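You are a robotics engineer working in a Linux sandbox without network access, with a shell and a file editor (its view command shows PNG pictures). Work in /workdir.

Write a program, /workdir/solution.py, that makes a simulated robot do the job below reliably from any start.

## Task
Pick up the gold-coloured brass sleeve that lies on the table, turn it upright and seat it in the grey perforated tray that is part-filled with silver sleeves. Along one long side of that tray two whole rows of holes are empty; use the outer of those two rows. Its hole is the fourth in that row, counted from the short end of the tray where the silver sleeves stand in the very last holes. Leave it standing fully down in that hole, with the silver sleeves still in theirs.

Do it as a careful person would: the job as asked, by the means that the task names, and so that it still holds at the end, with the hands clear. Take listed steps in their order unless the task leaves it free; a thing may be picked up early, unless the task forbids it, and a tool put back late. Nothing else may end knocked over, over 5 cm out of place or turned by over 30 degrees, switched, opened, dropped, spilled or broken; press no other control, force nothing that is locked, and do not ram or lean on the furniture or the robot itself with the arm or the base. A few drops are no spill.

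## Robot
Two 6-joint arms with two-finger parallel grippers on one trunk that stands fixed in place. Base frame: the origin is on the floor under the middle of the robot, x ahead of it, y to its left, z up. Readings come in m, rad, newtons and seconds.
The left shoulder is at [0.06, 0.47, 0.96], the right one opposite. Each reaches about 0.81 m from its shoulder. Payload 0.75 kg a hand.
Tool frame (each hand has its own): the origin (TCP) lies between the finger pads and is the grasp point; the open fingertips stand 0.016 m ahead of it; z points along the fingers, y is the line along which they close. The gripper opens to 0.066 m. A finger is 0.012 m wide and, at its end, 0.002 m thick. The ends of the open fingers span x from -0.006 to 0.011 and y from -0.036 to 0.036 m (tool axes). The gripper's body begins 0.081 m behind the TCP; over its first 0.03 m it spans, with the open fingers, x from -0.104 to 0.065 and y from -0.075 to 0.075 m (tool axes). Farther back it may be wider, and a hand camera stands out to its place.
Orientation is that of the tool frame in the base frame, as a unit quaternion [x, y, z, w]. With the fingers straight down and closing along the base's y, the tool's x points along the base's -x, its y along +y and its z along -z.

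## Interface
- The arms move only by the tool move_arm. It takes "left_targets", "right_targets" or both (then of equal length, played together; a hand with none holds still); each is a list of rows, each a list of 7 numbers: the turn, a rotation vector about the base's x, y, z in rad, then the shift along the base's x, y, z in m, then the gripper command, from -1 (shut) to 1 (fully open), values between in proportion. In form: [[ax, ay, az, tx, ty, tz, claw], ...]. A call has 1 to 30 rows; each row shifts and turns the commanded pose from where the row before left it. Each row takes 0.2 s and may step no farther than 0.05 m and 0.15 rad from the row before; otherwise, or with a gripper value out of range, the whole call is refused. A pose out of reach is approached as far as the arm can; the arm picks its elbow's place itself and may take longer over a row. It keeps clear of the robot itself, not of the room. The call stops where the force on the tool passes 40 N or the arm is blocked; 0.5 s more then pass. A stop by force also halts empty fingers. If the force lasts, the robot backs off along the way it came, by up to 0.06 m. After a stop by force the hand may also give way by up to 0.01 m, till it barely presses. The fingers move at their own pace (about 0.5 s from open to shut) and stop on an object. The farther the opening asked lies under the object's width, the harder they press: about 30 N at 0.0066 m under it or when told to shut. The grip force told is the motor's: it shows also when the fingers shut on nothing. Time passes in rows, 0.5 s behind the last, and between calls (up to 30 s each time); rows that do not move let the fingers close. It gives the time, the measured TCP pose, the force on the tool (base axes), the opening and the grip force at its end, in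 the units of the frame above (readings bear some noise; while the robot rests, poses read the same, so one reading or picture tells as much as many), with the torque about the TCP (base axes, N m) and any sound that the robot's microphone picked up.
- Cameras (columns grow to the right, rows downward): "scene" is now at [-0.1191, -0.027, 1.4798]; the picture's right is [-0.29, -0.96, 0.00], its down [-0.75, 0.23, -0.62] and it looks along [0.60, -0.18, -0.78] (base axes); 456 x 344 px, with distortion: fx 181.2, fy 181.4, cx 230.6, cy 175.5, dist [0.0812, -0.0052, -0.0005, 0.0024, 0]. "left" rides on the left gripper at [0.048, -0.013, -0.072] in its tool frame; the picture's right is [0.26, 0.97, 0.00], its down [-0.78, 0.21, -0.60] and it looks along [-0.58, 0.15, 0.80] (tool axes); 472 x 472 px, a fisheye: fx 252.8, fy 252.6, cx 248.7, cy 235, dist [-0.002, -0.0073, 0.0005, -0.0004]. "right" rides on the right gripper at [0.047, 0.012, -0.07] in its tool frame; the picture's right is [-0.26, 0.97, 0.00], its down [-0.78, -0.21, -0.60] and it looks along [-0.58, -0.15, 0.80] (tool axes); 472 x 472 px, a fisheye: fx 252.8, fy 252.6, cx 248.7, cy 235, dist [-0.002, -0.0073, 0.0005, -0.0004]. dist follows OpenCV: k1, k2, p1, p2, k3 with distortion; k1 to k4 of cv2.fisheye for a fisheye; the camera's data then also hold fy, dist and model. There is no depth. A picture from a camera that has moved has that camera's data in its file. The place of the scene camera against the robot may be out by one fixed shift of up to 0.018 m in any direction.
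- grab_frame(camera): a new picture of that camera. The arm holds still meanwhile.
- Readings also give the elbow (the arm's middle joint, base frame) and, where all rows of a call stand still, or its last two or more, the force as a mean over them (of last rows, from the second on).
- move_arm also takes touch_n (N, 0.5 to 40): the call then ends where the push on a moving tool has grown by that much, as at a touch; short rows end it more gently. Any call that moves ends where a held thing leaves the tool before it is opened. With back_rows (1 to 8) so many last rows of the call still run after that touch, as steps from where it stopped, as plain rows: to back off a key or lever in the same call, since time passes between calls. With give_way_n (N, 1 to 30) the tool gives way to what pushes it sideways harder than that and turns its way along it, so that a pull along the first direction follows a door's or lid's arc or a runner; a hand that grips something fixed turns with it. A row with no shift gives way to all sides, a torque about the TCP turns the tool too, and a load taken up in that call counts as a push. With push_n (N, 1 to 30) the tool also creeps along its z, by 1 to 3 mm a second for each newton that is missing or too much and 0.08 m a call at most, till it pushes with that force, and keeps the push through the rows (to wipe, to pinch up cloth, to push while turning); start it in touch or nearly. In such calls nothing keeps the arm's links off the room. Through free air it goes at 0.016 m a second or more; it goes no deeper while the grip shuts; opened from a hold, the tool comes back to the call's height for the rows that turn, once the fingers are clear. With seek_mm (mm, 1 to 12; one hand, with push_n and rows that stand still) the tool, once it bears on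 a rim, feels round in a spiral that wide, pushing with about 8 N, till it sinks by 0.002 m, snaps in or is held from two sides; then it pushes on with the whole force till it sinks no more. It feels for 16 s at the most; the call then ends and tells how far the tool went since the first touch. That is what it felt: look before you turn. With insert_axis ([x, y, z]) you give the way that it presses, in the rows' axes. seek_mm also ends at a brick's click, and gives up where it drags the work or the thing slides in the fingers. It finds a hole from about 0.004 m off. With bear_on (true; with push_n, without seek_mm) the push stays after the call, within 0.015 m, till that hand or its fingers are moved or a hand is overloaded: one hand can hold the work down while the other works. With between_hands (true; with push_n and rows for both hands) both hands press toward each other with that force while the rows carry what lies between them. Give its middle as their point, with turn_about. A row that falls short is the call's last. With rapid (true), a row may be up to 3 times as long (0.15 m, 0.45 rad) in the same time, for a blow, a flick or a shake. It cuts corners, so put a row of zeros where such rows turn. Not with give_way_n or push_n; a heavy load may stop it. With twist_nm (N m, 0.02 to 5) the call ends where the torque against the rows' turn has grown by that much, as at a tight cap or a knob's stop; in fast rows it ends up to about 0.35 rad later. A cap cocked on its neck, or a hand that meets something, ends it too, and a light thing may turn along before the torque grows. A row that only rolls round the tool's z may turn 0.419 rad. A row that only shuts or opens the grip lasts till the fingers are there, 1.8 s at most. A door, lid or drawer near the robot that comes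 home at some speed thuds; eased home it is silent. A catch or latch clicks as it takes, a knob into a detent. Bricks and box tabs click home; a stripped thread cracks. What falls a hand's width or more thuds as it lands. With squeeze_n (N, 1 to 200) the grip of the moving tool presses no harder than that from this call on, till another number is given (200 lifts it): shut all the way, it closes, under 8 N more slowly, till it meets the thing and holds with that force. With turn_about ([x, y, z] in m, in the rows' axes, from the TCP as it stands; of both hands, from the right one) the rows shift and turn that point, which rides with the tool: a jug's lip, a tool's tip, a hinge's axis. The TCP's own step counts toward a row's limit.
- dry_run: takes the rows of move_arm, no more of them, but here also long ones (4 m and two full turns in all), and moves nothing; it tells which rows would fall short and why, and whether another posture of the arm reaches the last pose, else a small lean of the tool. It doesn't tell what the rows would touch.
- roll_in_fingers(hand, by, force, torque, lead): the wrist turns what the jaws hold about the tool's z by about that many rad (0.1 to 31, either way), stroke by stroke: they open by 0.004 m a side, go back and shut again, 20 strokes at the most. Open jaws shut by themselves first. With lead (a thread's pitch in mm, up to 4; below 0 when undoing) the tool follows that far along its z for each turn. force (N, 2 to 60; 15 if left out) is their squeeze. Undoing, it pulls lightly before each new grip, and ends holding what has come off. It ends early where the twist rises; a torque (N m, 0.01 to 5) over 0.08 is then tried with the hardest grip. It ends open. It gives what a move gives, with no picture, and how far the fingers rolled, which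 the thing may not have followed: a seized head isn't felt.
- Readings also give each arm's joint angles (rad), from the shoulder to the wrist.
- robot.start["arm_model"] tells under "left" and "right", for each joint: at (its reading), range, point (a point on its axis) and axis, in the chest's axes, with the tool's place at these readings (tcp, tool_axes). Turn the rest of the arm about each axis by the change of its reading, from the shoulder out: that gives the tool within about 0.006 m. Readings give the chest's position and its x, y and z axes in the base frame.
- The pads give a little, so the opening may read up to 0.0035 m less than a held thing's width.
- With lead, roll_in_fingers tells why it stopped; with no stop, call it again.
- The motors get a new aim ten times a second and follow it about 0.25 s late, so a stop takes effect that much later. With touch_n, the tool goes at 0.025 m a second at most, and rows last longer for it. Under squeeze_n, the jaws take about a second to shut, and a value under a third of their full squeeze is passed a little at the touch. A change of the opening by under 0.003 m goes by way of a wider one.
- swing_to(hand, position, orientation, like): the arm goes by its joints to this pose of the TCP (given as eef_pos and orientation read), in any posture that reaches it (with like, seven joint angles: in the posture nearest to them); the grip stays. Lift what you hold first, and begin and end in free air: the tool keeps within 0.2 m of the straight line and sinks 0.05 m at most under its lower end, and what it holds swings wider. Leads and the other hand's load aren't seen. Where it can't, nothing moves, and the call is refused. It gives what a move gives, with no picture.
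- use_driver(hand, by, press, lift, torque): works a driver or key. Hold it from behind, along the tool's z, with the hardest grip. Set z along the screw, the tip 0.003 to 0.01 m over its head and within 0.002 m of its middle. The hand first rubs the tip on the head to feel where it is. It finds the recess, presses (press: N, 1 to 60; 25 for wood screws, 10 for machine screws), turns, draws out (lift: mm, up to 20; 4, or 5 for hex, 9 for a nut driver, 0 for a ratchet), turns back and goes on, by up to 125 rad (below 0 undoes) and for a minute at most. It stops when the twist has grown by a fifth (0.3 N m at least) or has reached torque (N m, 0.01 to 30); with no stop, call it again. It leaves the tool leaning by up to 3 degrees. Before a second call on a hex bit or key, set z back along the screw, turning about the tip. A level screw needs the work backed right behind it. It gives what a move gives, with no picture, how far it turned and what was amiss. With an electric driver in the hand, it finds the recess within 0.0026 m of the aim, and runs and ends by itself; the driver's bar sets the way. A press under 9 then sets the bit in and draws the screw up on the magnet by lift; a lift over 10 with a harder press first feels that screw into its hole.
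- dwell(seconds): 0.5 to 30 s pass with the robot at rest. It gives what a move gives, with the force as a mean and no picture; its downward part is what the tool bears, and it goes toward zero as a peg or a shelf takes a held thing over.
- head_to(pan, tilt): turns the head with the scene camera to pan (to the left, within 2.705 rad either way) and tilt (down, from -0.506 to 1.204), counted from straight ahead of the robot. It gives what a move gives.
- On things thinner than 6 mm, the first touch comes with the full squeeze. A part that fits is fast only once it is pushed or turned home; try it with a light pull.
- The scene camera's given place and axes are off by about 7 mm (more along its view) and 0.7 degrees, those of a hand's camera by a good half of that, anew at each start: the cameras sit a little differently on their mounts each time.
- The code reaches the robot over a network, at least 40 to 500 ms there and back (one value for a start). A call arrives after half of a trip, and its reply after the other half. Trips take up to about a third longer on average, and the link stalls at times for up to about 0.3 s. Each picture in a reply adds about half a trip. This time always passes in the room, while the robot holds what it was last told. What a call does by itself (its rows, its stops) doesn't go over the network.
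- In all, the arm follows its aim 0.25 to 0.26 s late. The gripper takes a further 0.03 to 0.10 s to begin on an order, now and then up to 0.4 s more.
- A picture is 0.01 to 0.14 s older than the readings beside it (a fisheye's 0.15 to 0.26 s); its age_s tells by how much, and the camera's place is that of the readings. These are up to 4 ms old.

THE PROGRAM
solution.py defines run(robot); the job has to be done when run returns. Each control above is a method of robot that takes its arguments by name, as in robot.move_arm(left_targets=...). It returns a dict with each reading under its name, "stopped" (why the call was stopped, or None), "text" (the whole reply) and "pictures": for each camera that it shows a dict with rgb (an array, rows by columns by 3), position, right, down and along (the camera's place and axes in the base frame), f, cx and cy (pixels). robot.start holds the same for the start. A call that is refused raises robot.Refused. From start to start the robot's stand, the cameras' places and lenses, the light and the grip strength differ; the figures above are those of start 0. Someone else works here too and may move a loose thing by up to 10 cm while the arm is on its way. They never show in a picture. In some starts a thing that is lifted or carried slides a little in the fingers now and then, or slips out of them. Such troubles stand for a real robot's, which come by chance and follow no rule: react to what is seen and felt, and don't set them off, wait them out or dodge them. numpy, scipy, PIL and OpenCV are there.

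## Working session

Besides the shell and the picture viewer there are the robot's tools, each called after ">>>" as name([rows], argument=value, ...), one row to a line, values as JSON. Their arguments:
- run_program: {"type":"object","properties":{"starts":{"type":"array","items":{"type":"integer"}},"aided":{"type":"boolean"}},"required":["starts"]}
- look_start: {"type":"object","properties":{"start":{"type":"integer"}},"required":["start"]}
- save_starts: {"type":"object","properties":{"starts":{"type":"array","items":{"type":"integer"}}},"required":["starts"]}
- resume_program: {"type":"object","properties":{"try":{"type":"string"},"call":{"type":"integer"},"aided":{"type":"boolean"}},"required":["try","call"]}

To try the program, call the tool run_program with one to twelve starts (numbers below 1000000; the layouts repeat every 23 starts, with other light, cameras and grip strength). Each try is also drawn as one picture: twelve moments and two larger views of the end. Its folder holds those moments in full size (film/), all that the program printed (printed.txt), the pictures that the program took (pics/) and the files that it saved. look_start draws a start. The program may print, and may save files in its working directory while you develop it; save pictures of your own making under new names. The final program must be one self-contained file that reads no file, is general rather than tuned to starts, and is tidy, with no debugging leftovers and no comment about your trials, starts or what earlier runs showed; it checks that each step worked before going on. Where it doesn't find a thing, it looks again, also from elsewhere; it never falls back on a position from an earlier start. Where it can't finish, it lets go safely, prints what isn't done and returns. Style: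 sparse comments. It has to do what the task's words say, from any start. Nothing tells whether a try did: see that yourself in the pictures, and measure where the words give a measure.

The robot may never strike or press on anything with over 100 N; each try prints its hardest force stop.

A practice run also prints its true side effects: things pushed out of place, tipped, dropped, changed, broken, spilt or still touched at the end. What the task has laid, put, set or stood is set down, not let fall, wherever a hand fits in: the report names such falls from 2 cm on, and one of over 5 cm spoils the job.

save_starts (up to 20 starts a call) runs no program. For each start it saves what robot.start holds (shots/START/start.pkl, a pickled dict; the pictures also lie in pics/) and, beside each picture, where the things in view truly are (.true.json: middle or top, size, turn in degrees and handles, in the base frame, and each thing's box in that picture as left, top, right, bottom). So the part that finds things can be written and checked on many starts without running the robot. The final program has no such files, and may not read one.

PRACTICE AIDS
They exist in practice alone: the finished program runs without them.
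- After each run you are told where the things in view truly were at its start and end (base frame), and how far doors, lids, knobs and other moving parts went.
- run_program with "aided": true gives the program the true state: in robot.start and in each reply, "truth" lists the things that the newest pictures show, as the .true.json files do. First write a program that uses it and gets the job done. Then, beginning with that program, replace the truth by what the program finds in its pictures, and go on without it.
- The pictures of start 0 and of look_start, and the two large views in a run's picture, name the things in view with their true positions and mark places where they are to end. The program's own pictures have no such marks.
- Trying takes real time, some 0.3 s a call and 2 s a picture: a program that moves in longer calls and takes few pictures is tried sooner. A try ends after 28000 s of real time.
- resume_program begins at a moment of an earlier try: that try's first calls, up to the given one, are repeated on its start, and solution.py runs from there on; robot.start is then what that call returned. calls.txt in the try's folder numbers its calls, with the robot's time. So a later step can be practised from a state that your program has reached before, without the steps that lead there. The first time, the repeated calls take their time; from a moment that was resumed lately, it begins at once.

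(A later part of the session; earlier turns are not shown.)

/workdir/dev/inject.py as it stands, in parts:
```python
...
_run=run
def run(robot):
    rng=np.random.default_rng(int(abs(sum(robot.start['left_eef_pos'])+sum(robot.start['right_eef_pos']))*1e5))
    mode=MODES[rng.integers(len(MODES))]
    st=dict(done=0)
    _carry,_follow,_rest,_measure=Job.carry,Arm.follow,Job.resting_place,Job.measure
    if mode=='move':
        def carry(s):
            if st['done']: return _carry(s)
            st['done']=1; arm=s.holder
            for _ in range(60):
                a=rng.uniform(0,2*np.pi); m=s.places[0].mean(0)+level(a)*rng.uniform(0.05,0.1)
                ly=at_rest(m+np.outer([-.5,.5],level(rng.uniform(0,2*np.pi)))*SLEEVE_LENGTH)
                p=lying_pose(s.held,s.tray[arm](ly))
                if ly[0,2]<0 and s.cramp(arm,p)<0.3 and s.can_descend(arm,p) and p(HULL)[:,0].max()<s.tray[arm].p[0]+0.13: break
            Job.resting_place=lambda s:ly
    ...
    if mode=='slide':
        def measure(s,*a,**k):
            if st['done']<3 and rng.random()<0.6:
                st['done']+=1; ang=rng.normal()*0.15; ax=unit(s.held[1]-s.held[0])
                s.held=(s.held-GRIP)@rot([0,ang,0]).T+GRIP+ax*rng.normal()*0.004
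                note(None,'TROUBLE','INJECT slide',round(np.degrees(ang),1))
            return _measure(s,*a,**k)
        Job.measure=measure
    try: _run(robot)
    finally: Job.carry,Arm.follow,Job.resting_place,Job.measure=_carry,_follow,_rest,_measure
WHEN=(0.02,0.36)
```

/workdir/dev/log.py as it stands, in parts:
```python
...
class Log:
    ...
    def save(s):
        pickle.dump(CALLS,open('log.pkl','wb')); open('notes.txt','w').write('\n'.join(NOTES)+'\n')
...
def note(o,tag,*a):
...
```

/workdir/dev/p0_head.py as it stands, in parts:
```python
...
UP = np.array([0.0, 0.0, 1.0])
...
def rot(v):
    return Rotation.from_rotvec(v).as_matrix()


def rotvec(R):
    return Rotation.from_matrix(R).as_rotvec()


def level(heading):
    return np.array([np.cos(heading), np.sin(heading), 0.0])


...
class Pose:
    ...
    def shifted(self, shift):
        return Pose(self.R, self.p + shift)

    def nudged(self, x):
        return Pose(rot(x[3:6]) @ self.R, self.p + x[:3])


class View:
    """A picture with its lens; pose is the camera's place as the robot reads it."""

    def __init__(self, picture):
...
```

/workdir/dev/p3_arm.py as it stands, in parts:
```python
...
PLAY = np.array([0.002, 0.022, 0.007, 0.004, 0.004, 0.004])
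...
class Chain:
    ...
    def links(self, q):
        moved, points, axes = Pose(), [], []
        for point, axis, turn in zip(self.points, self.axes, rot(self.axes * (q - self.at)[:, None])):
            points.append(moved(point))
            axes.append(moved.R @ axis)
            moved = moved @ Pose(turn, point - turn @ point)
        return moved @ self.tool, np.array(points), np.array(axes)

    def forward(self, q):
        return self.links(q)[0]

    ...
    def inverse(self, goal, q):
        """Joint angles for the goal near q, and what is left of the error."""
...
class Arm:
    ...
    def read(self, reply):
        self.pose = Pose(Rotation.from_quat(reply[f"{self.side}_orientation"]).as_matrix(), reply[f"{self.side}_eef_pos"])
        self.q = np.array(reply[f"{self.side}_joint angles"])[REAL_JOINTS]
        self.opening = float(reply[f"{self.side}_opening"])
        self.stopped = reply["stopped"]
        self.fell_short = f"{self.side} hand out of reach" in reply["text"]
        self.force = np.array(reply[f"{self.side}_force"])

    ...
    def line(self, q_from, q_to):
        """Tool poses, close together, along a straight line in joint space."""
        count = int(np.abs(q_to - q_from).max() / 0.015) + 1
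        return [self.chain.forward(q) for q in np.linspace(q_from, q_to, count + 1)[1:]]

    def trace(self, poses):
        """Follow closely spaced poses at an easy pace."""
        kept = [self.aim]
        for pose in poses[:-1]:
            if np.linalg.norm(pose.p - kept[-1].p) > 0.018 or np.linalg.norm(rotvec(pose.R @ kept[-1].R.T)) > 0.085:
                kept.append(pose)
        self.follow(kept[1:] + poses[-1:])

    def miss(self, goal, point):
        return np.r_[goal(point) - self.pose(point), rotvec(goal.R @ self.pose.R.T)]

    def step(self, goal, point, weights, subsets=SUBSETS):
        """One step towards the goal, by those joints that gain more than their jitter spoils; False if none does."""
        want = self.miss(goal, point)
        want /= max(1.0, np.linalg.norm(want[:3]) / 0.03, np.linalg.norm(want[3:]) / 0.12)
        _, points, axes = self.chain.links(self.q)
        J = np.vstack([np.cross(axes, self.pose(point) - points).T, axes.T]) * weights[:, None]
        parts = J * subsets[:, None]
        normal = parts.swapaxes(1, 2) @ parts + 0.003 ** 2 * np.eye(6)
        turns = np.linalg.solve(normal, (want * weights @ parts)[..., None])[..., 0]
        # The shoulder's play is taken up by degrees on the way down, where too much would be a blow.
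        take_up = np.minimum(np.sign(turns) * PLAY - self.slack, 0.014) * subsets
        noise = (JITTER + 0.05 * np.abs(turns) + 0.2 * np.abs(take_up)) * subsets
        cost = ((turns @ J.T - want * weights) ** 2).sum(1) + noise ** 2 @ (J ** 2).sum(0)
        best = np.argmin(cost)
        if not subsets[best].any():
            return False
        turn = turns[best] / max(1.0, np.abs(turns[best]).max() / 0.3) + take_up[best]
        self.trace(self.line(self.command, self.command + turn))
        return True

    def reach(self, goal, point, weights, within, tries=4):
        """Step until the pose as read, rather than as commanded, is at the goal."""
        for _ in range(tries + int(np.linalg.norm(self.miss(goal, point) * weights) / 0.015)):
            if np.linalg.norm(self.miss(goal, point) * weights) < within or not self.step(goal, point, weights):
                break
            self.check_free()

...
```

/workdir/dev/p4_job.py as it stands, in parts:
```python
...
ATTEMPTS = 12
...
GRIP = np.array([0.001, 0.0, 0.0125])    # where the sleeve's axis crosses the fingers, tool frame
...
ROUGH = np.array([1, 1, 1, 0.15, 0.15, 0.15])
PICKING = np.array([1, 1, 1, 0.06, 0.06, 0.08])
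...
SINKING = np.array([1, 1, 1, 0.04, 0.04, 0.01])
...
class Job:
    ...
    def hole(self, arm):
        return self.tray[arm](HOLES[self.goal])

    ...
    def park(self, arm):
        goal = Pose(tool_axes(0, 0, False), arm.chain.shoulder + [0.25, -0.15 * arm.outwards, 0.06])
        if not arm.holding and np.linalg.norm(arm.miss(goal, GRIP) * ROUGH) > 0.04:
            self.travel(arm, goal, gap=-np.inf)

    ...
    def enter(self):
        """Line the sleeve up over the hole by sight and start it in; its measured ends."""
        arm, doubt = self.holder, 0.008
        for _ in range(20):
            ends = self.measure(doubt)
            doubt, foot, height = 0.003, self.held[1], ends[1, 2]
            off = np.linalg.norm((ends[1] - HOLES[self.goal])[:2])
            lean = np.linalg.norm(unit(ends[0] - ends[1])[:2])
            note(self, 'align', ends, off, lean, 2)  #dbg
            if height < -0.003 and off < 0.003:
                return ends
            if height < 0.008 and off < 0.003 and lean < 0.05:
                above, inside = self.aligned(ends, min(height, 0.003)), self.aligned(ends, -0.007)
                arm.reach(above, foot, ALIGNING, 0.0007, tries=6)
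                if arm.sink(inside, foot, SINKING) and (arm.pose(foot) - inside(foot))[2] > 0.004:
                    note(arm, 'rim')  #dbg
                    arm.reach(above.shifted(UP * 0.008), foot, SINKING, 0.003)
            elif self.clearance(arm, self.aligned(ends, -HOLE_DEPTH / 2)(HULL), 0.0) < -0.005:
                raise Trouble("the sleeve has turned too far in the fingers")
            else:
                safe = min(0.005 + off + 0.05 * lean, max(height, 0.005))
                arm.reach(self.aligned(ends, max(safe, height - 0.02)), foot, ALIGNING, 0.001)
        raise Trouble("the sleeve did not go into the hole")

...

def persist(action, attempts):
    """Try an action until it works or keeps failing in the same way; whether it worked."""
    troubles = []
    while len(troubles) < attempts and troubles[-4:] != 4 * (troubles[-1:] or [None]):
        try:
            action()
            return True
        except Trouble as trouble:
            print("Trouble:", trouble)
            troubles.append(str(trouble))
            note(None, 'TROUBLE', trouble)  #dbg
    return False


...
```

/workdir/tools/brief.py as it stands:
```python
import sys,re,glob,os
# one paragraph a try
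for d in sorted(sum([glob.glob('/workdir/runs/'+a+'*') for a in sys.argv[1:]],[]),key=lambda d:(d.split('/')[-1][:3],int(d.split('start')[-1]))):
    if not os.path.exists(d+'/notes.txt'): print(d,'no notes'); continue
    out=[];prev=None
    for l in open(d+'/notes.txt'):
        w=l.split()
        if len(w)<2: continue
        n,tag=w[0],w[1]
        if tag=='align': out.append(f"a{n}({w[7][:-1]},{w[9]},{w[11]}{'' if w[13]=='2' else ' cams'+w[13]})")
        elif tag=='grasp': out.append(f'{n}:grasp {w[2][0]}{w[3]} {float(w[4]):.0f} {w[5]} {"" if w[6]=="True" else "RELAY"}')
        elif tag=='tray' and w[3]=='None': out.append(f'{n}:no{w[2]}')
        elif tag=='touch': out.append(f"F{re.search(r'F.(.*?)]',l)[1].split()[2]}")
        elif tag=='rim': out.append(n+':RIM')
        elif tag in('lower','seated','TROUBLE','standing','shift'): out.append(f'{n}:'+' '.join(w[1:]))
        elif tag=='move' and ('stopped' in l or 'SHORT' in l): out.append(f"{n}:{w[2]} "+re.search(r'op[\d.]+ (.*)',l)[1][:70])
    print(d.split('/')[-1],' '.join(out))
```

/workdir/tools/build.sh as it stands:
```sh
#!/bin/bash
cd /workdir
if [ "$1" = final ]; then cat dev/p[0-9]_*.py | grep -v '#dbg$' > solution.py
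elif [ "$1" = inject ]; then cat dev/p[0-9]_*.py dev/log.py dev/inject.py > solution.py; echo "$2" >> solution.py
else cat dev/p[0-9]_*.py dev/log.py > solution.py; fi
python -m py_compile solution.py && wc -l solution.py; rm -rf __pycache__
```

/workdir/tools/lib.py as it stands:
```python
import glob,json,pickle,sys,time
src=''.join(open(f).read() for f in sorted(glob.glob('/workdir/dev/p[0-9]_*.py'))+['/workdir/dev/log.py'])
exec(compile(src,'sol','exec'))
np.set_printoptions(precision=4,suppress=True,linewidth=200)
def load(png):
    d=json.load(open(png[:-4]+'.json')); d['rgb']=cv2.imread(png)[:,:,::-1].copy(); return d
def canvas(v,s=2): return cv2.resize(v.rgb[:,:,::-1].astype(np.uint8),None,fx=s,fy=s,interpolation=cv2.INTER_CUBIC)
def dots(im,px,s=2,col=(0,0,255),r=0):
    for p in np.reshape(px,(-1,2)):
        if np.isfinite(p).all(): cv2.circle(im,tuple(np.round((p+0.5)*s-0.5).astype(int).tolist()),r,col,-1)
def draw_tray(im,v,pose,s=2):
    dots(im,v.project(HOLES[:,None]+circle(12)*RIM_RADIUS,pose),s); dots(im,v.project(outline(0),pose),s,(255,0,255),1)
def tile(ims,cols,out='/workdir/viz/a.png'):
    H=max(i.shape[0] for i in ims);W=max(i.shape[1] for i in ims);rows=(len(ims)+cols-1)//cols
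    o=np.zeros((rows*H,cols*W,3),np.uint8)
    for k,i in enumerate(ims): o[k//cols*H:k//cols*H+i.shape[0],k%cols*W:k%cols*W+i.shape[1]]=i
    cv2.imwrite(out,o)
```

```bash
cd /workdir && mkdir -p old/v16 && cp dev/p*.py old/v16/ && python3 - <<'E'
import re
def sub(f,a,b):
    s=open(f).read(); assert s.count(a)==1,(f,a,s.count(a)); open(f,'w').write(s.replace(a,b))
f='dev/p0_head.py'
sub(f,'''    def nudged(self, x):
        return Pose(rot(x[3:6]) @ self.R, self.p + x[:3])
''','''    def nudged(self, x):
        return Pose(rot(x[3:6]) @ self.R, self.p + x[:3])

    def way_to(self, goal, point):
        """The shift of a point of this frame, and the turn, that lead to the goal."""
        return np.r_[goal(point) - self(point), rotvec(goal.R @ self.R.T)]
''')
f='dev/p3_arm.py'
sub(f,'''    def miss(self, goal, point):
        return np.r_[goal(point) - self.pose(point), rotvec(goal.R @ self.pose.R.T)]
''','''    def miss(self, goal, point, weights):
        return np.linalg.norm(self.pose.way_to(goal, point) * weights)
''')
sub(f,'''        want = self.miss(goal, point)
''','''        want = self.pose.way_to(goal, point)
''')
sub(f,'''        _, points, axes = self.chain.links(self.q)
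        J = np.vstack([np.cross(axes, self.pose(point) - points).T, axes.T]) * weights[:, None]
''','''        tool, points, axes = self.chain.links(self.q)
        J = np.vstack([np.cross(axes, tool(point) - points).T, axes.T]) * weights[:, None]
''')
sub(f,'''[..., None])[..., 0]
''','''[..., None])[..., 0]
        turns /= np.maximum(np.abs(turns).max(1, keepdims=True) / 0.3, 1.0)
        moves = np.array([tool.way_to(self.chain.forward(self.q + turn), point) for turn in turns])
''')
sub(f,'''        cost = ((turns @ J.T - want * weights) ** 2).sum(1) + noise ** 2 @ (J ** 2).sum(0)
        best = np.argmin(cost)
''','''        best = np.argmin((((moves - want) * weights) ** 2).sum(1) + noise ** 2 @ (J ** 2).sum(0))
''')
sub(f,'''        turn = turns[best] / max(1.0, np.abs(turns[best]).max() / 0.3) + take_up[best]
        self.trace(self.line(self.command, self.command + turn))
''','''        self.trace(self.line(self.command, self.command + turns[best] + take_up[best]))
''')
sub(f,'''        for _ in range(tries + int(np.linalg.norm(self.miss(goal, point) * weights) / 0.015)):
            if np.linalg.norm(self.miss(goal, point) * weights) < within or not self.step(goal, point, weights):
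''','''        for _ in range(tries + int(self.miss(goal, point, weights) / 0.015)):
            if self.miss(goal, point, weights) < within or not self.step(goal, point, weights):
''')
f='dev/p4_job.py'
sub(f,"np.linalg.norm(arm.miss(goal, GRIP) * ROUGH) > 0.04","arm.miss(goal, GRIP, ROUGH) > 0.04")
sub(f,"arm.reach(above.shifted(UP * 0.008), foot, SINKING, 0.003)","arm.reach(arm.pose.shifted(UP * 0.009), foot, PICKING, 0.003)")
s=open(f).read(); i=s.index('def persist(')
s=s[:i]+'''def persist(robot, action, attempts):
    """Try an action until it works or fails four times running in the same way; whether it worked."""
    troubles = []
    for _ in range(attempts):
        try:
            action()
            return True
        except (Trouble, robot.Refused) as trouble:
            print("Trouble:", trouble)
            troubles.append(str(trouble))
            note(None, 'TROUBLE', trouble)  #dbg
        if troubles[-4:].count(troubles[-1]) == 4:
            break
    return False


def run(robot):
    robot = Log(robot)  #dbg
    job = Job(robot)
    seated = persist(robot, job.attempt, ATTEMPTS)
    clear = persist(robot, job.withdraw, 3)
    print("The brass sleeve is seated." if seated else "Not done: the brass sleeve is not seated in its hole.")
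    if not clear:
        print("Not done: the hands could not be drawn clear.")
    robot.save()  #dbg
'''
open(f,'w').write(s)

f='dev/inject.py'
sub(f,"    try: _run(robot)\n","""    if mode=='tray':
        def upset(s):
            st['done']=1; d=level(rng.uniform(0,2*np.pi))*rng.uniform(0.05,0.1); R=rot(UP*rng.uniform(-.2,.2))
            d[0]=abs(d[0])
            for D in (s.tray,s.sighted):
                for a in s.arms: D[a]=Pose(R@D[a].R,D[a].p+d)
            note(None,'TROUBLE','INJECT tray',d,np.degrees(rotvec(R))/1e3)
        early=rng.random()<0.4
        def carry(s):
            if not st['done']: upset(s)
            return _carry(s)
        def pick_up(s):
            if early and not st['done']: upset(s)
            return _pick(s)
        Job.carry,Job.pick_up=carry,pick_up
    try: _run(robot)
""")
sub(f,"    if mode=='move':\n","    _pick=Job.pick_up\n    if mode=='move':\n")
sub(f,"Job.measure=_carry,_follow,_rest,_measure\n","Job.measure,Job.pick_up=_carry,_follow,_rest,_measure,_pick\n")
E
grep -n "miss(" dev/p*.py; tools/build.sh inject "MODES=['slide']"
cat > /tmp/t2.py <<'E'
exec(open('/workdir/tools/lib.py').read())
C=pickle.load(open('runs/016_start15/log.pkl','rb'))
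class R: start=C[0][2]
a=Arm(R,'left'); a.read(C[121][2]); a.command=a.q.copy(); a.slack=PLAY*[0.5,1,-1,1,0.5,-1]
foot=np.array([40.0,2.9,47.5])/1e3
def tr(poses): print('turn',np.round(a.chain.inverse(poses[-1],a.q)[0]-a.q,3))
a.trace=tr
for w in (SINKING,PICKING):
    t=time.time(); print(a.step(a.pose.shifted(UP*0.011),foot,w),time.time()-t)
E
python3 /tmp/t2.py
```

```text
dev/p3_arm.py:162:    def miss(self, goal, point, weights):
dev/p3_arm.py:187:        for _ in range(tries + int(self.miss(goal, point, weights) / 0.015)):
dev/p3_arm.py:188:            if self.miss(goal, point, weights) < within or not self.step(goal, point, weights):
dev/p4_job.py:107:        if not arm.holding and arm.miss(goal, GRIP, ROUGH) > 0.04:
1368 solution.py
turn [ 0.04  -0.    -0.01  -0.     0.112  0.   ]
True 0.015437126159667969
turn [ 0.025 -0.    -0.012 -0.     0.068 -0.012]
True 0.013496875762939453
```

```bash
cd /workdir && sed -i 's/arm.reach(arm.pose.shifted(UP \* 0.009), foot, PICKING, 0.003)/arm.step(arm.pose.shifted(UP * 0.01), foot, PICKING, WITH_SHOULDER)/' dev/p4_job.py && grep -n "WITH_SHOULDER" dev/p*.py && tools/build.sh inject "MODES=['slide','tray']"
```

```text
dev/p3_arm.py:16:WITH_SHOULDER = SUBSETS[SUBSETS[:, 1] > 0]
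dev/p3_arm.py:201:            self.step(goal.shifted(UP * (height - drop - floor)), point, weights, WITH_SHOULDER)
dev/p4_job.py:416:                    arm.step(arm.pose.shifted(UP * 0.01), foot, PICKING, WITH_SHOULDER)
1368 solution.py
```

>>> run_program(starts=[0,1,2,3,4,5,6,7], aided=true)

```text
start 0: the program ran to its end; ended at 124 s after 99 calls; force stops 0; side effects: none; picture: runs/017_start0/film.png
truly, at the start (base frame, m): brass sleeve middle [0.438, 0.099, 0.784], turned -90.0 degrees; front row tray hole top [0.415, -0.194, 0.782], turned -90.0 degrees; metal sleeve middle [0.481, -0.084, 0.814], turned 94.0 degrees; metal sleeve middle [0.503, -0.061, 0.814], turned -82.0 degrees; metal sleeve middle [0.459, -0.106, 0.814], turned -67.0 degrees; metal sleeve middle [0.503, -0.084, 0.814], turned -59.0 degrees; metal sleeve middle [0.481, -0.106, 0.814], turned 117.0 degrees; metal sleeve middle [0.459, -0.128, 0.814], turned -44.0 degrees; metal sleeve middle [0.481, -0.128, 0.814], turned 140.0 degrees; metal sleeve middle [0.459, -0.15, 0.814], turned -21.0 degrees; part-filled sleeve tray middle [0.47, -0.15, 0.796], turned -90.0 degrees; metal sleeve middle [0.459, -0.172, 0.814], turned 2.0 degrees; metal sleeve middle [0.503, -0.15, 0.814], turned 10.0 degrees; metal sleeve middle [0.622, 0.054, 0.818], turned 30.0 degrees; metal sleeve middle [0.622, 0.09, 0.818], turned -10.0 degrees; metal sleeve middle [0.481, -0.172, 0.814], turned 163.0 degrees
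truly, at the end (base frame, m): brass sleeve middle [0.414, -0.195, 0.814], turned 28.0 degrees; front row tray hole top [0.415, -0.194, 0.782], turned -90.0 degrees; metal sleeve middle [0.459, -0.261, 0.814], turned 71.0 degrees; metal sleeve middle [0.481, -0.261, 0.814], turned -105.0 degrees; metal sleeve middle [0.459, -0.216, 0.814], turned 48.0 degrees; metal sleeve middle [0.481, -0.239, 0.814], turned -128.0 degrees; metal sleeve middle [0.459, -0.194, 0.814], turned 25.0 degrees; metal sleeve middle [0.481, -0.216, 0.814], turned -151.0 degrees; metal sleeve middle [0.503, -0.261, 0.814], turned 125.0 degrees; metal sleeve middle [0.503, -0.239, 0.814], turned 102.0 degrees; metal sleeve middle [0.459, -0.172, 0.814], turned 2.0 degrees; metal sleeve middle [0.481, -0.194, 0.814], turned -174.0 degrees; metal sleeve middle [0.503, -0.216, 0.814], turned 79.0 degrees; metal sleeve middle [0.481, -0.172, 0.814], turned 163.0 degrees; metal sleeve middle [0.459, -0.15, 0.814], turned -21.0 degrees; metal sleeve middle [0.503, -0.194, 0.814], turned 56.0 degrees
The brass sleeve is seated.

start 1: the program ran to its end; ended at 130 s after 98 calls; force stops 0; side effects: none; picture: runs/017_start1/film.png
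truly, at the start (base frame, m): brass sleeve middle [0.338, 0.149, 0.784], turned -90.0 degrees; front row tray hole top [0.315, -0.144, 0.782], turned -90.0 degrees; metal sleeve middle [0.359, -0.122, 0.814], turned 2.0 degrees; metal sleeve middle [0.359, -0.144, 0.814], turned 25.0 degrees; metal sleeve middle [0.359, -0.1, 0.814], turned -21.0 degrees; metal sleeve middle [0.359, -0.167, 0.814], turned 48.0 degrees; metal sleeve middle [0.381, -0.122, 0.814], turned 163.0 degrees; metal sleeve middle [0.359, -0.078, 0.814], turned -44.0 degrees; metal sleeve middle [0.381, -0.144, 0.814], turned -174.0 degrees; metal sleeve middle [0.381, -0.167, 0.814], turned -151.0 degrees; metal sleeve middle [0.381, -0.078, 0.814], turned 140.0 degrees; metal sleeve middle [0.359, -0.056, 0.814], turned -67.0 degrees; metal sleeve middle [0.403, -0.122, 0.814], turned 33.0 degrees; metal sleeve middle [0.403, -0.144, 0.814], turned 56.0 degrees; metal sleeve middle [0.403, -0.1, 0.814], turned 10.0 degrees; metal sleeve middle [0.381, -0.189, 0.814], turned -128.0 degrees
truly, at the end (base frame, m): brass sleeve middle [0.314, -0.145, 0.814], turned 12.0 degrees; front row tray hole top [0.315, -0.144, 0.782], turned -90.0 degrees; metal sleeve middle [0.359, -0.211, 0.814], turned 71.0 degrees; metal sleeve middle [0.381, -0.211, 0.814], turned -105.0 degrees; metal sleeve middle [0.381, -0.189, 0.814], turned -128.0 degrees; metal sleeve middle [0.359, -0.167, 0.814], turned 48.0 degrees; metal sleeve middle [0.403, -0.189, 0.814], turned 102.0 degrees; metal sleeve middle [0.381, -0.167, 0.814], turned -151.0 degrees; metal sleeve middle [0.403, -0.167, 0.814], turned 79.0 degrees; metal sleeve middle [0.359, -0.144, 0.814], turned 25.0 degrees; metal sleeve middle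 [0.381, -0.144, 0.814], turned -174.0 degrees; metal sleeve middle [0.403, -0.144, 0.814], turned 56.0 degrees; metal sleeve middle [0.359, -0.122, 0.814], turned 2.0 degrees; metal sleeve middle [0.381, -0.122, 0.814], turned 163.0 degrees; metal sleeve middle [0.403, -0.122, 0.814], turned 33.0 degrees; metal sleeve middle [0.359, -0.1, 0.814], turned -21.0 degrees
The brass sleeve is seated.

start 2: the program ran to its end; ended at 150 s after 93 calls; force stops 0; side effects: none; picture: runs/017_start2/film.png
truly, at the start (base frame, m): brass sleeve middle [0.388, 0.149, 0.784], turned -90.0 degrees; front row tray hole top [0.365, -0.144, 0.782], turned -90.0 degrees; metal sleeve middle [0.409, -0.166, 0.814], turned 48.0 degrees; metal sleeve middle [0.409, -0.144, 0.814], turned 25.0 degrees; metal sleeve middle [0.431, -0.166, 0.814], turned -151.0 degrees; metal sleeve middle [0.409, -0.122, 0.814], turned 2.0 degrees; metal sleeve middle [0.431, -0.144, 0.814], turned -174.0 degrees; metal sleeve middle [0.431, -0.189, 0.814], turned -128.0 degrees; metal sleeve middle [0.409, -0.211, 0.814], turned 71.0 degrees; metal sleeve middle [0.431, -0.122, 0.814], turned 163.0 degrees; metal sleeve middle [0.409, -0.1, 0.814], turned -21.0 degrees; metal sleeve middle [0.453, -0.166, 0.814], turned 79.0 degrees; metal sleeve middle [0.453, -0.144, 0.814], turned 56.0 degrees; metal sleeve middle [0.431, -0.211, 0.814], turned -105.0 degrees; metal sleeve middle [0.453, -0.189, 0.814], turned 102.0 degrees; metal sleeve middle [0.453, -0.122, 0.814], turned 33.0 degrees
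truly, at the end (base frame, m): brass sleeve middle [0.366, -0.145, 0.814], turned 34.0 degrees; front row tray hole top [0.365, -0.144, 0.782], turned -90.0 degrees; metal sleeve middle [0.409, -0.211, 0.814], turned 71.0 degrees; metal sleeve middle [0.431, -0.211, 0.814], turned -105.0 degrees; metal sleeve middle [0.431, -0.189, 0.814], turned -128.0 degrees; metal sleeve middle [0.453, -0.211, 0.814], turned 125.0 degrees; metal sleeve middle [0.409, -0.166, 0.814], turned 48.0 degrees; metal sleeve middle [0.453, -0.189, 0.814], turned 102.0 degrees; metal sleeve middle [0.431, -0.166, 0.814], turned -151.0 degrees; metal sleeve middle [0.409, -0.144, 0.814], turned 25.0 degrees; metal sleeve middle [0.453, -0.166, 0.814], turned 79.0 degrees; metal sleeve middle [0.431, -0.144, 0.814], turned -174.0 degrees; metal sleeve middle [0.409, -0.122, 0.814], turned 2.0 degrees; metal sleeve middle [0.453, -0.144, 0.814], turned 56.0 degrees; metal sleeve middle [0.431, -0.122, 0.814], turned 163.0 degrees; metal sleeve middle [0.409, -0.1, 0.814], turned -21.0 degrees
The brass sleeve is seated.

start 3: the program ran to its end; ended at 122 s after 89 calls; force stops 0; side effects: none; picture: runs/017_start3/film.png
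truly, at the start (base frame, m): brass sleeve middle [0.438, 0.099, 0.784], turned -90.0 degrees; front row tray hole top [0.415, -0.194, 0.782], turned -90.0 degrees; metal sleeve middle [0.459, -0.217, 0.814], turned 48.0 degrees; metal sleeve middle [0.459, -0.194, 0.814], turned 25.0 degrees; metal sleeve middle [0.459, -0.172, 0.814], turned 2.0 degrees; metal sleeve middle [0.459, -0.261, 0.814], turned 71.0 degrees; metal sleeve middle [0.459, -0.15, 0.814], turned -21.0 degrees; metal sleeve middle [0.481, -0.217, 0.814], turned -151.0 degrees; metal sleeve middle [0.481, -0.194, 0.814], turned -174.0 degrees; metal sleeve middle [0.481, -0.239, 0.814], turned -128.0 degrees; metal sleeve middle [0.481, -0.172, 0.814], turned 163.0 degrees; metal sleeve middle [0.481, -0.261, 0.814], turned -105.0 degrees; metal sleeve middle [0.503, -0.217, 0.814], turned 79.0 degrees; metal sleeve middle [0.503, -0.194, 0.814], turned 56.0 degrees; metal sleeve middle [0.459, -0.106, 0.814], turned -67.0 degrees; metal sleeve middle [0.503, -0.239, 0.814], turned 102.0 degrees
truly, at the end (base frame, m): brass sleeve middle [0.415, -0.195, 0.814], turned 38.0 degrees; front row tray hole top [0.415, -0.194, 0.782], turned -90.0 degrees; metal sleeve middle [0.459, -0.261, 0.814], turned 71.0 degrees; metal sleeve middle [0.481, -0.261, 0.814], turned -105.0 degrees; metal sleeve middle [0.459, -0.217, 0.814], turned 48.0 degrees; metal sleeve middle [0.481, -0.239, 0.814], turned -128.0 degrees; metal sleeve middle [0.459, -0.194, 0.814], turned 25.0 degrees; metal sleeve middle [0.503, -0.261, 0.814], turned 125.0 degrees; metal sleeve middle [0.481, -0.217, 0.814], turned -151.0 degrees; metal sleeve middle [0.503, -0.239, 0.814], turned 102.0 degrees; metal sleeve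 middle [0.459, -0.172, 0.814], turned 2.0 degrees; metal sleeve middle [0.481, -0.194, 0.814], turned -174.0 degrees; metal sleeve middle [0.503, -0.217, 0.814], turned 79.0 degrees; metal sleeve middle [0.481, -0.172, 0.814], turned 163.0 degrees; metal sleeve middle [0.459, -0.15, 0.814], turned -21.0 degrees; metal sleeve middle [0.503, -0.194, 0.814], turned 56.0 degrees
The brass sleeve is seated.

start 4: the program ran to its end; ended at 111 s after 91 calls; force stops 0; side effects: none; picture: runs/017_start4/film.png
truly, at the start (base frame, m): brass sleeve middle [0.338, 0.149, 0.784], turned -90.0 degrees; front row tray hole top [0.315, -0.144, 0.782], turned -90.0 degrees; metal sleeve middle [0.359, -0.144, 0.814], turned 25.0 degrees; metal sleeve middle [0.359, -0.167, 0.814], turned 48.0 degrees; metal sleeve middle [0.359, -0.122, 0.814], turned 2.0 degrees; metal sleeve middle [0.381, -0.144, 0.814], turned -174.0 degrees; metal sleeve middle [0.359, -0.1, 0.814], turned -21.0 degrees; metal sleeve middle [0.381, -0.167, 0.814], turned -151.0 degrees; metal sleeve middle [0.381, -0.122, 0.814], turned 163.0 degrees; metal sleeve middle [0.359, -0.211, 0.814], turned 71.0 degrees; metal sleeve middle [0.381, -0.189, 0.814], turned -128.0 degrees; metal sleeve middle [0.359, -0.078, 0.814], turned -44.0 degrees; metal sleeve middle [0.403, -0.144, 0.814], turned 56.0 degrees; metal sleeve middle [0.403, -0.167, 0.814], turned 79.0 degrees; metal sleeve middle [0.381, -0.211, 0.814], turned -105.0 degrees; metal sleeve middle [0.403, -0.122, 0.814], turned 33.0 degrees
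truly, at the end (base frame, m): brass sleeve middle [0.315, -0.144, 0.814], turned 2.0 degrees; front row tray hole top [0.315, -0.144, 0.782], turned -90.0 degrees; metal sleeve middle [0.359, -0.211, 0.814], turned 71.0 degrees; metal sleeve middle [0.381, -0.211, 0.814], turned -105.0 degrees; metal sleeve middle [0.403, -0.211, 0.814], turned 125.0 degrees; metal sleeve middle [0.381, -0.189, 0.814], turned -128.0 degrees; metal sleeve middle [0.359, -0.167, 0.814], turned 48.0 degrees; metal sleeve middle [0.381, -0.167, 0.814], turned -151.0 degrees; metal sleeve middle [0.403, -0.167, 0.814], turned 79.0 degrees; metal sleeve middle [0.359, -0.144, 0.814], turned 25.0 degrees; metal sleeve middle [0.381, -0.144, 0.814], turned -174.0 degrees; metal sleeve middle [0.403, -0.144, 0.814], turned 56.0 degrees; metal sleeve middle [0.359, -0.122, 0.814], turned 2.0 degrees; metal sleeve middle [0.381, -0.122, 0.814], turned 163.0 degrees; metal sleeve middle [0.403, -0.122, 0.814], turned 33.0 degrees; metal sleeve middle [0.359, -0.1, 0.814], turned -21.0 degrees
The brass sleeve is seated.

start 5: the program ran to its end; ended at 127 s after 85 calls; force stops 0; side effects: none; picture: runs/017_start5/film.png
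truly, at the start (base frame, m): brass sleeve middle [0.388, 0.149, 0.784], turned -90.0 degrees; front row tray hole top [0.365, -0.144, 0.782], turned -90.0 degrees; metal sleeve middle [0.409, -0.167, 0.814], turned 48.0 degrees; metal sleeve middle [0.409, -0.144, 0.814], turned 25.0 degrees; metal sleeve middle [0.409, -0.122, 0.814], turned 2.0 degrees; metal sleeve middle [0.409, -0.211, 0.814], turned 71.0 degrees; metal sleeve middle [0.409, -0.1, 0.814], turned -21.0 degrees; metal sleeve middle [0.431, -0.034, 0.814], turned 94.0 degrees; metal sleeve middle [0.431, -0.167, 0.814], turned -151.0 degrees; metal sleeve middle [0.431, -0.144, 0.814], turned -174.0 degrees; metal sleeve middle [0.431, -0.189, 0.814], turned -128.0 degrees; metal sleeve middle [0.431, -0.122, 0.814], turned 163.0 degrees; metal sleeve middle [0.409, -0.078, 0.814], turned -44.0 degrees; metal sleeve middle [0.431, -0.211, 0.814], turned -105.0 degrees; metal sleeve middle [0.409, -0.056, 0.814], turned -67.0 degrees; metal sleeve middle [0.453, -0.167, 0.814], turned 79.0 degrees
truly, at the end (base frame, m): brass sleeve middle [0.365, -0.145, 0.814], turned 44.0 degrees; front row tray hole top [0.365, -0.144, 0.782], turned -90.0 degrees; metal sleeve middle [0.409, -0.211, 0.814], turned 71.0 degrees; metal sleeve middle [0.431, -0.211, 0.814], turned -105.0 degrees; metal sleeve middle [0.431, -0.189, 0.814], turned -128.0 degrees; metal sleeve middle [0.453, -0.211, 0.814], turned 125.0 degrees; metal sleeve middle [0.409, -0.167, 0.814], turned 48.0 degrees; metal sleeve middle [0.453, -0.189, 0.814], turned 102.0 degrees; metal sleeve middle [0.431, -0.167, 0.814], turned -151.0 degrees; metal sleeve middle [0.409, -0.144, 0.814], turned 25.0 degrees; metal sleeve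 middle [0.453, -0.167, 0.814], turned 79.0 degrees; metal sleeve middle [0.431, -0.144, 0.814], turned -174.0 degrees; metal sleeve middle [0.409, -0.122, 0.814], turned 2.0 degrees; metal sleeve middle [0.453, -0.144, 0.814], turned 56.0 degrees; metal sleeve middle [0.431, -0.122, 0.814], turned 163.0 degrees; metal sleeve middle [0.409, -0.1, 0.814], turned -21.0 degrees
The brass sleeve is seated.

start 6: the program ran to its end; ended at 208 s after 170 calls; force stops 0; side effects: none; picture: runs/017_start6/film.png
truly, at the start (base frame, m): brass sleeve middle [0.438, 0.099, 0.784], turned -90.0 degrees; front row tray hole top [0.415, -0.194, 0.782], turned -90.0 degrees; metal sleeve middle [0.459, -0.217, 0.814], turned 48.0 degrees; metal sleeve middle [0.459, -0.194, 0.814], turned 25.0 degrees; metal sleeve middle [0.459, -0.172, 0.814], turned 2.0 degrees; metal sleeve middle [0.459, -0.261, 0.814], turned 71.0 degrees; metal sleeve middle [0.459, -0.15, 0.814], turned -21.0 degrees; metal sleeve middle [0.481, -0.217, 0.814], turned -151.0 degrees; metal sleeve middle [0.481, -0.194, 0.814], turned -174.0 degrees; metal sleeve middle [0.481, -0.239, 0.814], turned -128.0 degrees; metal sleeve middle [0.481, -0.172, 0.814], turned 163.0 degrees; metal sleeve middle [0.459, -0.128, 0.814], turned -44.0 degrees; metal sleeve middle [0.481, -0.261, 0.814], turned -105.0 degrees; metal sleeve middle [0.503, -0.217, 0.814], turned 79.0 degrees; metal sleeve middle [0.503, -0.194, 0.814], turned 56.0 degrees; metal sleeve middle [0.481, -0.128, 0.814], turned 140.0 degrees
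truly, at the end (base frame, m): brass sleeve middle [0.415, -0.197, 0.814], turned 102.0 degrees; front row tray hole top [0.416, -0.197, 0.782], turned -90.0 degrees; metal sleeve middle [0.46, -0.264, 0.814], turned 71.0 degrees; metal sleeve middle [0.482, -0.264, 0.814], turned -105.0 degrees; metal sleeve middle [0.46, -0.219, 0.814], turned 48.0 degrees; metal sleeve middle [0.482, -0.241, 0.814], turned -128.0 degrees; metal sleeve middle [0.46, -0.197, 0.814], turned 25.0 degrees; metal sleeve middle [0.482, -0.219, 0.814], turned -152.0 degrees; metal sleeve middle [0.504, -0.264, 0.814], turned 125.0 degrees; metal sleeve middle [0.46, -0.175, 0.814], turned 1.0 degrees; metal sleeve middle [0.504, -0.242, 0.814], turned 102.0 degrees; metal sleeve middle [0.482, -0.197, 0.814], turned -174.0 degrees; metal sleeve middle [0.504, -0.219, 0.814], turned 79.0 degrees; metal sleeve middle [0.46, -0.153, 0.814], turned -21.0 degrees; metal sleeve middle [0.482, -0.175, 0.814], turned 163.0 degrees; metal sleeve middle [0.504, -0.197, 0.814], turned 56.0 degrees
truly, parts that move: main switch turns from 0 (shut) to 90 (open) degrees: 90 at the start, 90 to 90 on the way, 90 at the end
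Trouble: the hole is out of reach with this grasp
The brass sleeve is seated.

start 7: the program ran to its end; ended at 118 s after 100 calls; force stops 0; side effects: none; picture: runs/017_start7/film.png
truly, at the start (base frame, m): brass sleeve middle [0.338, 0.149, 0.784], turned -90.0 degrees; front row tray hole top [0.315, -0.144, 0.782], turned -90.0 degrees; metal sleeve middle [0.359, -0.144, 0.814], turned 25.0 degrees; metal sleeve middle [0.359, -0.167, 0.814], turned 48.0 degrees; metal sleeve middle [0.359, -0.122, 0.814], turned 2.0 degrees; metal sleeve middle [0.381, -0.144, 0.814], turned -174.0 degrees; metal sleeve middle [0.381, -0.167, 0.814], turned -151.0 degrees; metal sleeve middle [0.359, -0.1, 0.814], turned -21.0 degrees; metal sleeve middle [0.381, -0.122, 0.814], turned 163.0 degrees; metal sleeve middle [0.381, -0.189, 0.814], turned -128.0 degrees; metal sleeve middle [0.359, -0.211, 0.814], turned 71.0 degrees; metal sleeve middle [0.359, -0.078, 0.814], turned -44.0 degrees; metal sleeve middle [0.403, -0.144, 0.814], turned 56.0 degrees; metal sleeve middle [0.403, -0.167, 0.814], turned 79.0 degrees; metal sleeve middle [0.381, -0.211, 0.814], turned -105.0 degrees; metal sleeve middle [0.403, -0.122, 0.814], turned 33.0 degrees
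truly, at the end (base frame, m): brass sleeve middle [0.315, -0.145, 0.814], turned 13.0 degrees; front row tray hole top [0.315, -0.144, 0.782], turned -90.0 degrees; metal sleeve middle [0.359, -0.211, 0.814], turned 71.0 degrees; metal sleeve middle [0.381, -0.211, 0.814], turned -105.0 degrees; metal sleeve middle [0.381, -0.189, 0.814], turned -128.0 degrees; metal sleeve middle [0.359, -0.167, 0.814], turned 48.0 degrees; metal sleeve middle [0.403, -0.189, 0.814], turned 102.0 degrees; metal sleeve middle [0.381, -0.167, 0.814], turned -151.0 degrees; metal sleeve middle [0.403, -0.167, 0.814], turned 79.0 degrees; metal sleeve middle [0.359, -0.144, 0.814], turned 25.0 degrees; metal sleeve middle [0.381, -0.144, 0.814], turned -174.0 degrees; metal sleeve middle [0.403, -0.144, 0.814], turned 56.0 degrees; metal sleeve middle [0.359, -0.122, 0.814], turned 2.0 degrees; metal sleeve middle [0.381, -0.122, 0.814], turned 163.0 degrees; metal sleeve middle [0.403, -0.122, 0.814], turned 33.0 degrees; metal sleeve middle [0.359, -0.1, 0.814], turned -21.0 degrees
The brass sleeve is seated.
```

```bash
cd /workdir && python3 tools/brief.py 017 && grep -n "WITH_SHOULDER\|def persist" dev/p*.py && tail -3 solution.py
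```

```text
017_start0 10:grasp l1 22 0.0  F11. 40:nol 44:nol a44(31.4,8.77,3.5) a50(24.7,7.66,0.9) 54:TROUBLE INJECT slide -10.2 a56(11.0,1.18,0.2) a60(4.8,1.01,0.6) a68(-6.6,1.56,0.9) 72:lower False [15.6] 83:lower True [29.7] 95:seated [1.1 0.2 -0.7] 2
017_start1 3:TROUBLE INJECT tray [4.2 -81.0 0.0] [0.0 0.0 9.6] 9:grasp l1 18 0.0  F15.8 a47(34.9,3.32,4.3) a53(13.4,2.28,0.7) a59(7.1,0.27,0.9) 67:nol a67(-8.3,0.91,0.6) 70:lower False [16.4] 72:nol 81:lower True [33.7] 88:nol 89:seated [0.8 -0.4 -0.8] 1
017_start2 3:TROUBLE INJECT tray [37.9 54.0 0.0] [0.0 0.0 -9.3] 6:grasp l1 30 0.0  F11.1 a42(33.4,8.48,2.5) a48(14.5,2.80,1.4) a54(9.3,1.52,0.2) a57(5.6,1.08,0.9) 67:nol a67(-7.3,0.36,0.1) 70:lower False [16.3] 72:nol 81:lower True [32.1] 89:seated [1.3 1.6 -0.4] 2
017_start3 6:grasp l1 22 0.0  F10.6 44:TROUBLE INJECT slide 10.0 a46(37.4,0.78,2.2) 50:TROUBLE INJECT slide -12.2 a52(16.7,1.63,0.9) 54:TROUBLE INJECT slide 15.0 a56(7.8,0.21,0.2) 62:nol a62(-8.7,2.06,1.1) 65:lower False [16.9] 67:nol 76:lower True [31.8] 84:seated [2.1 0.8 -0.9] 2
017_start4 3:TROUBLE INJECT tray [84.4 -4.4 0.0] [0.0 0.0 -9.6] 4:nol 9:grasp l1 18 0.0  F14.3 a44(32.2,3.54,2.2) a50(10.6,1.61,1.1) a53(7.4,0.30,0.8) 60:nol a60(-7.4,0.60,0.4) 63:lower False [15.6] 65:nol 74:lower True [31.4] 81:nol 82:seated [0.5 1.1 -0.3] 1
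017_start5 6:grasp l1 30 0.0  F12.5 26:TROUBLE INJECT tray [82.8 55.2 0.0] [0.0 0.0 8.0] a40(42.0,12.30,5.8) a47(21.5,1.48,0.7) a50(6.6,0.31,0.5) a60(-8.0,0.71,0.7) 62:lower False [15.0] 73:lower True [32.6] 81:seated [0.7 0.9 -1.3] 2
017_start6 4:nol 6:grasp l1 22 0.0  F11.2 33:TROUBLE INJECT tray [54.5 -73.9 0.0] [0.0 0.0 4.4] 33:TROUBLE the hole is out of reach with this grasp 63:grasp r1 30 0.0  F9.6 a123(35.3,4.38,2.1) a129(13.3,2.39,1.8) a135(10.5,1.07,0.5) a138(6.0,0.96,0.5) a148(-9.9,0.55,0.5) 150:lower False [16.9] 159:lower True [32.1] 166:seated [-0.9 -1.0 -0.9] 2
017_start7 9:grasp l1 18 0.0  F10.2 45:TROUBLE INJECT slide 6.9 a47(34.1,7.45,5.2) a52(15.4,2.28,0.1) a58(6.7,0.31,1.5) 68:TROUBLE INJECT slide -12.2 70:nol a70(-8.3,1.08,0.8) 73:lower False [17.5] 73:TROUBLE INJECT slide -9.5 75:nol 83:lower True [32.8] 90:nol 91:seated [1.9 -0.4 -2.0] 1
dev/p3_arm.py:16:WITH_SHOULDER = SUBSETS[SUBSETS[:, 1] > 0]
dev/p3_arm.py:201:            self.step(goal.shifted(UP * (height - drop - floor)), point, weights, WITH_SHOULDER)
dev/p4_job.py:416:                    arm.step(arm.pose.shifted(UP * 0.01), foot, PICKING, WITH_SHOULDER)
dev/p4_job.py:500:def persist(robot, action, attempts):
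    finally: Job.carry,Arm.follow,Job.resting_place,Job.measure,Job.pick_up=_carry,_follow,_rest,_measure,_pick
WHEN=(0.02,0.36)
MODES=['slide','tray']
```

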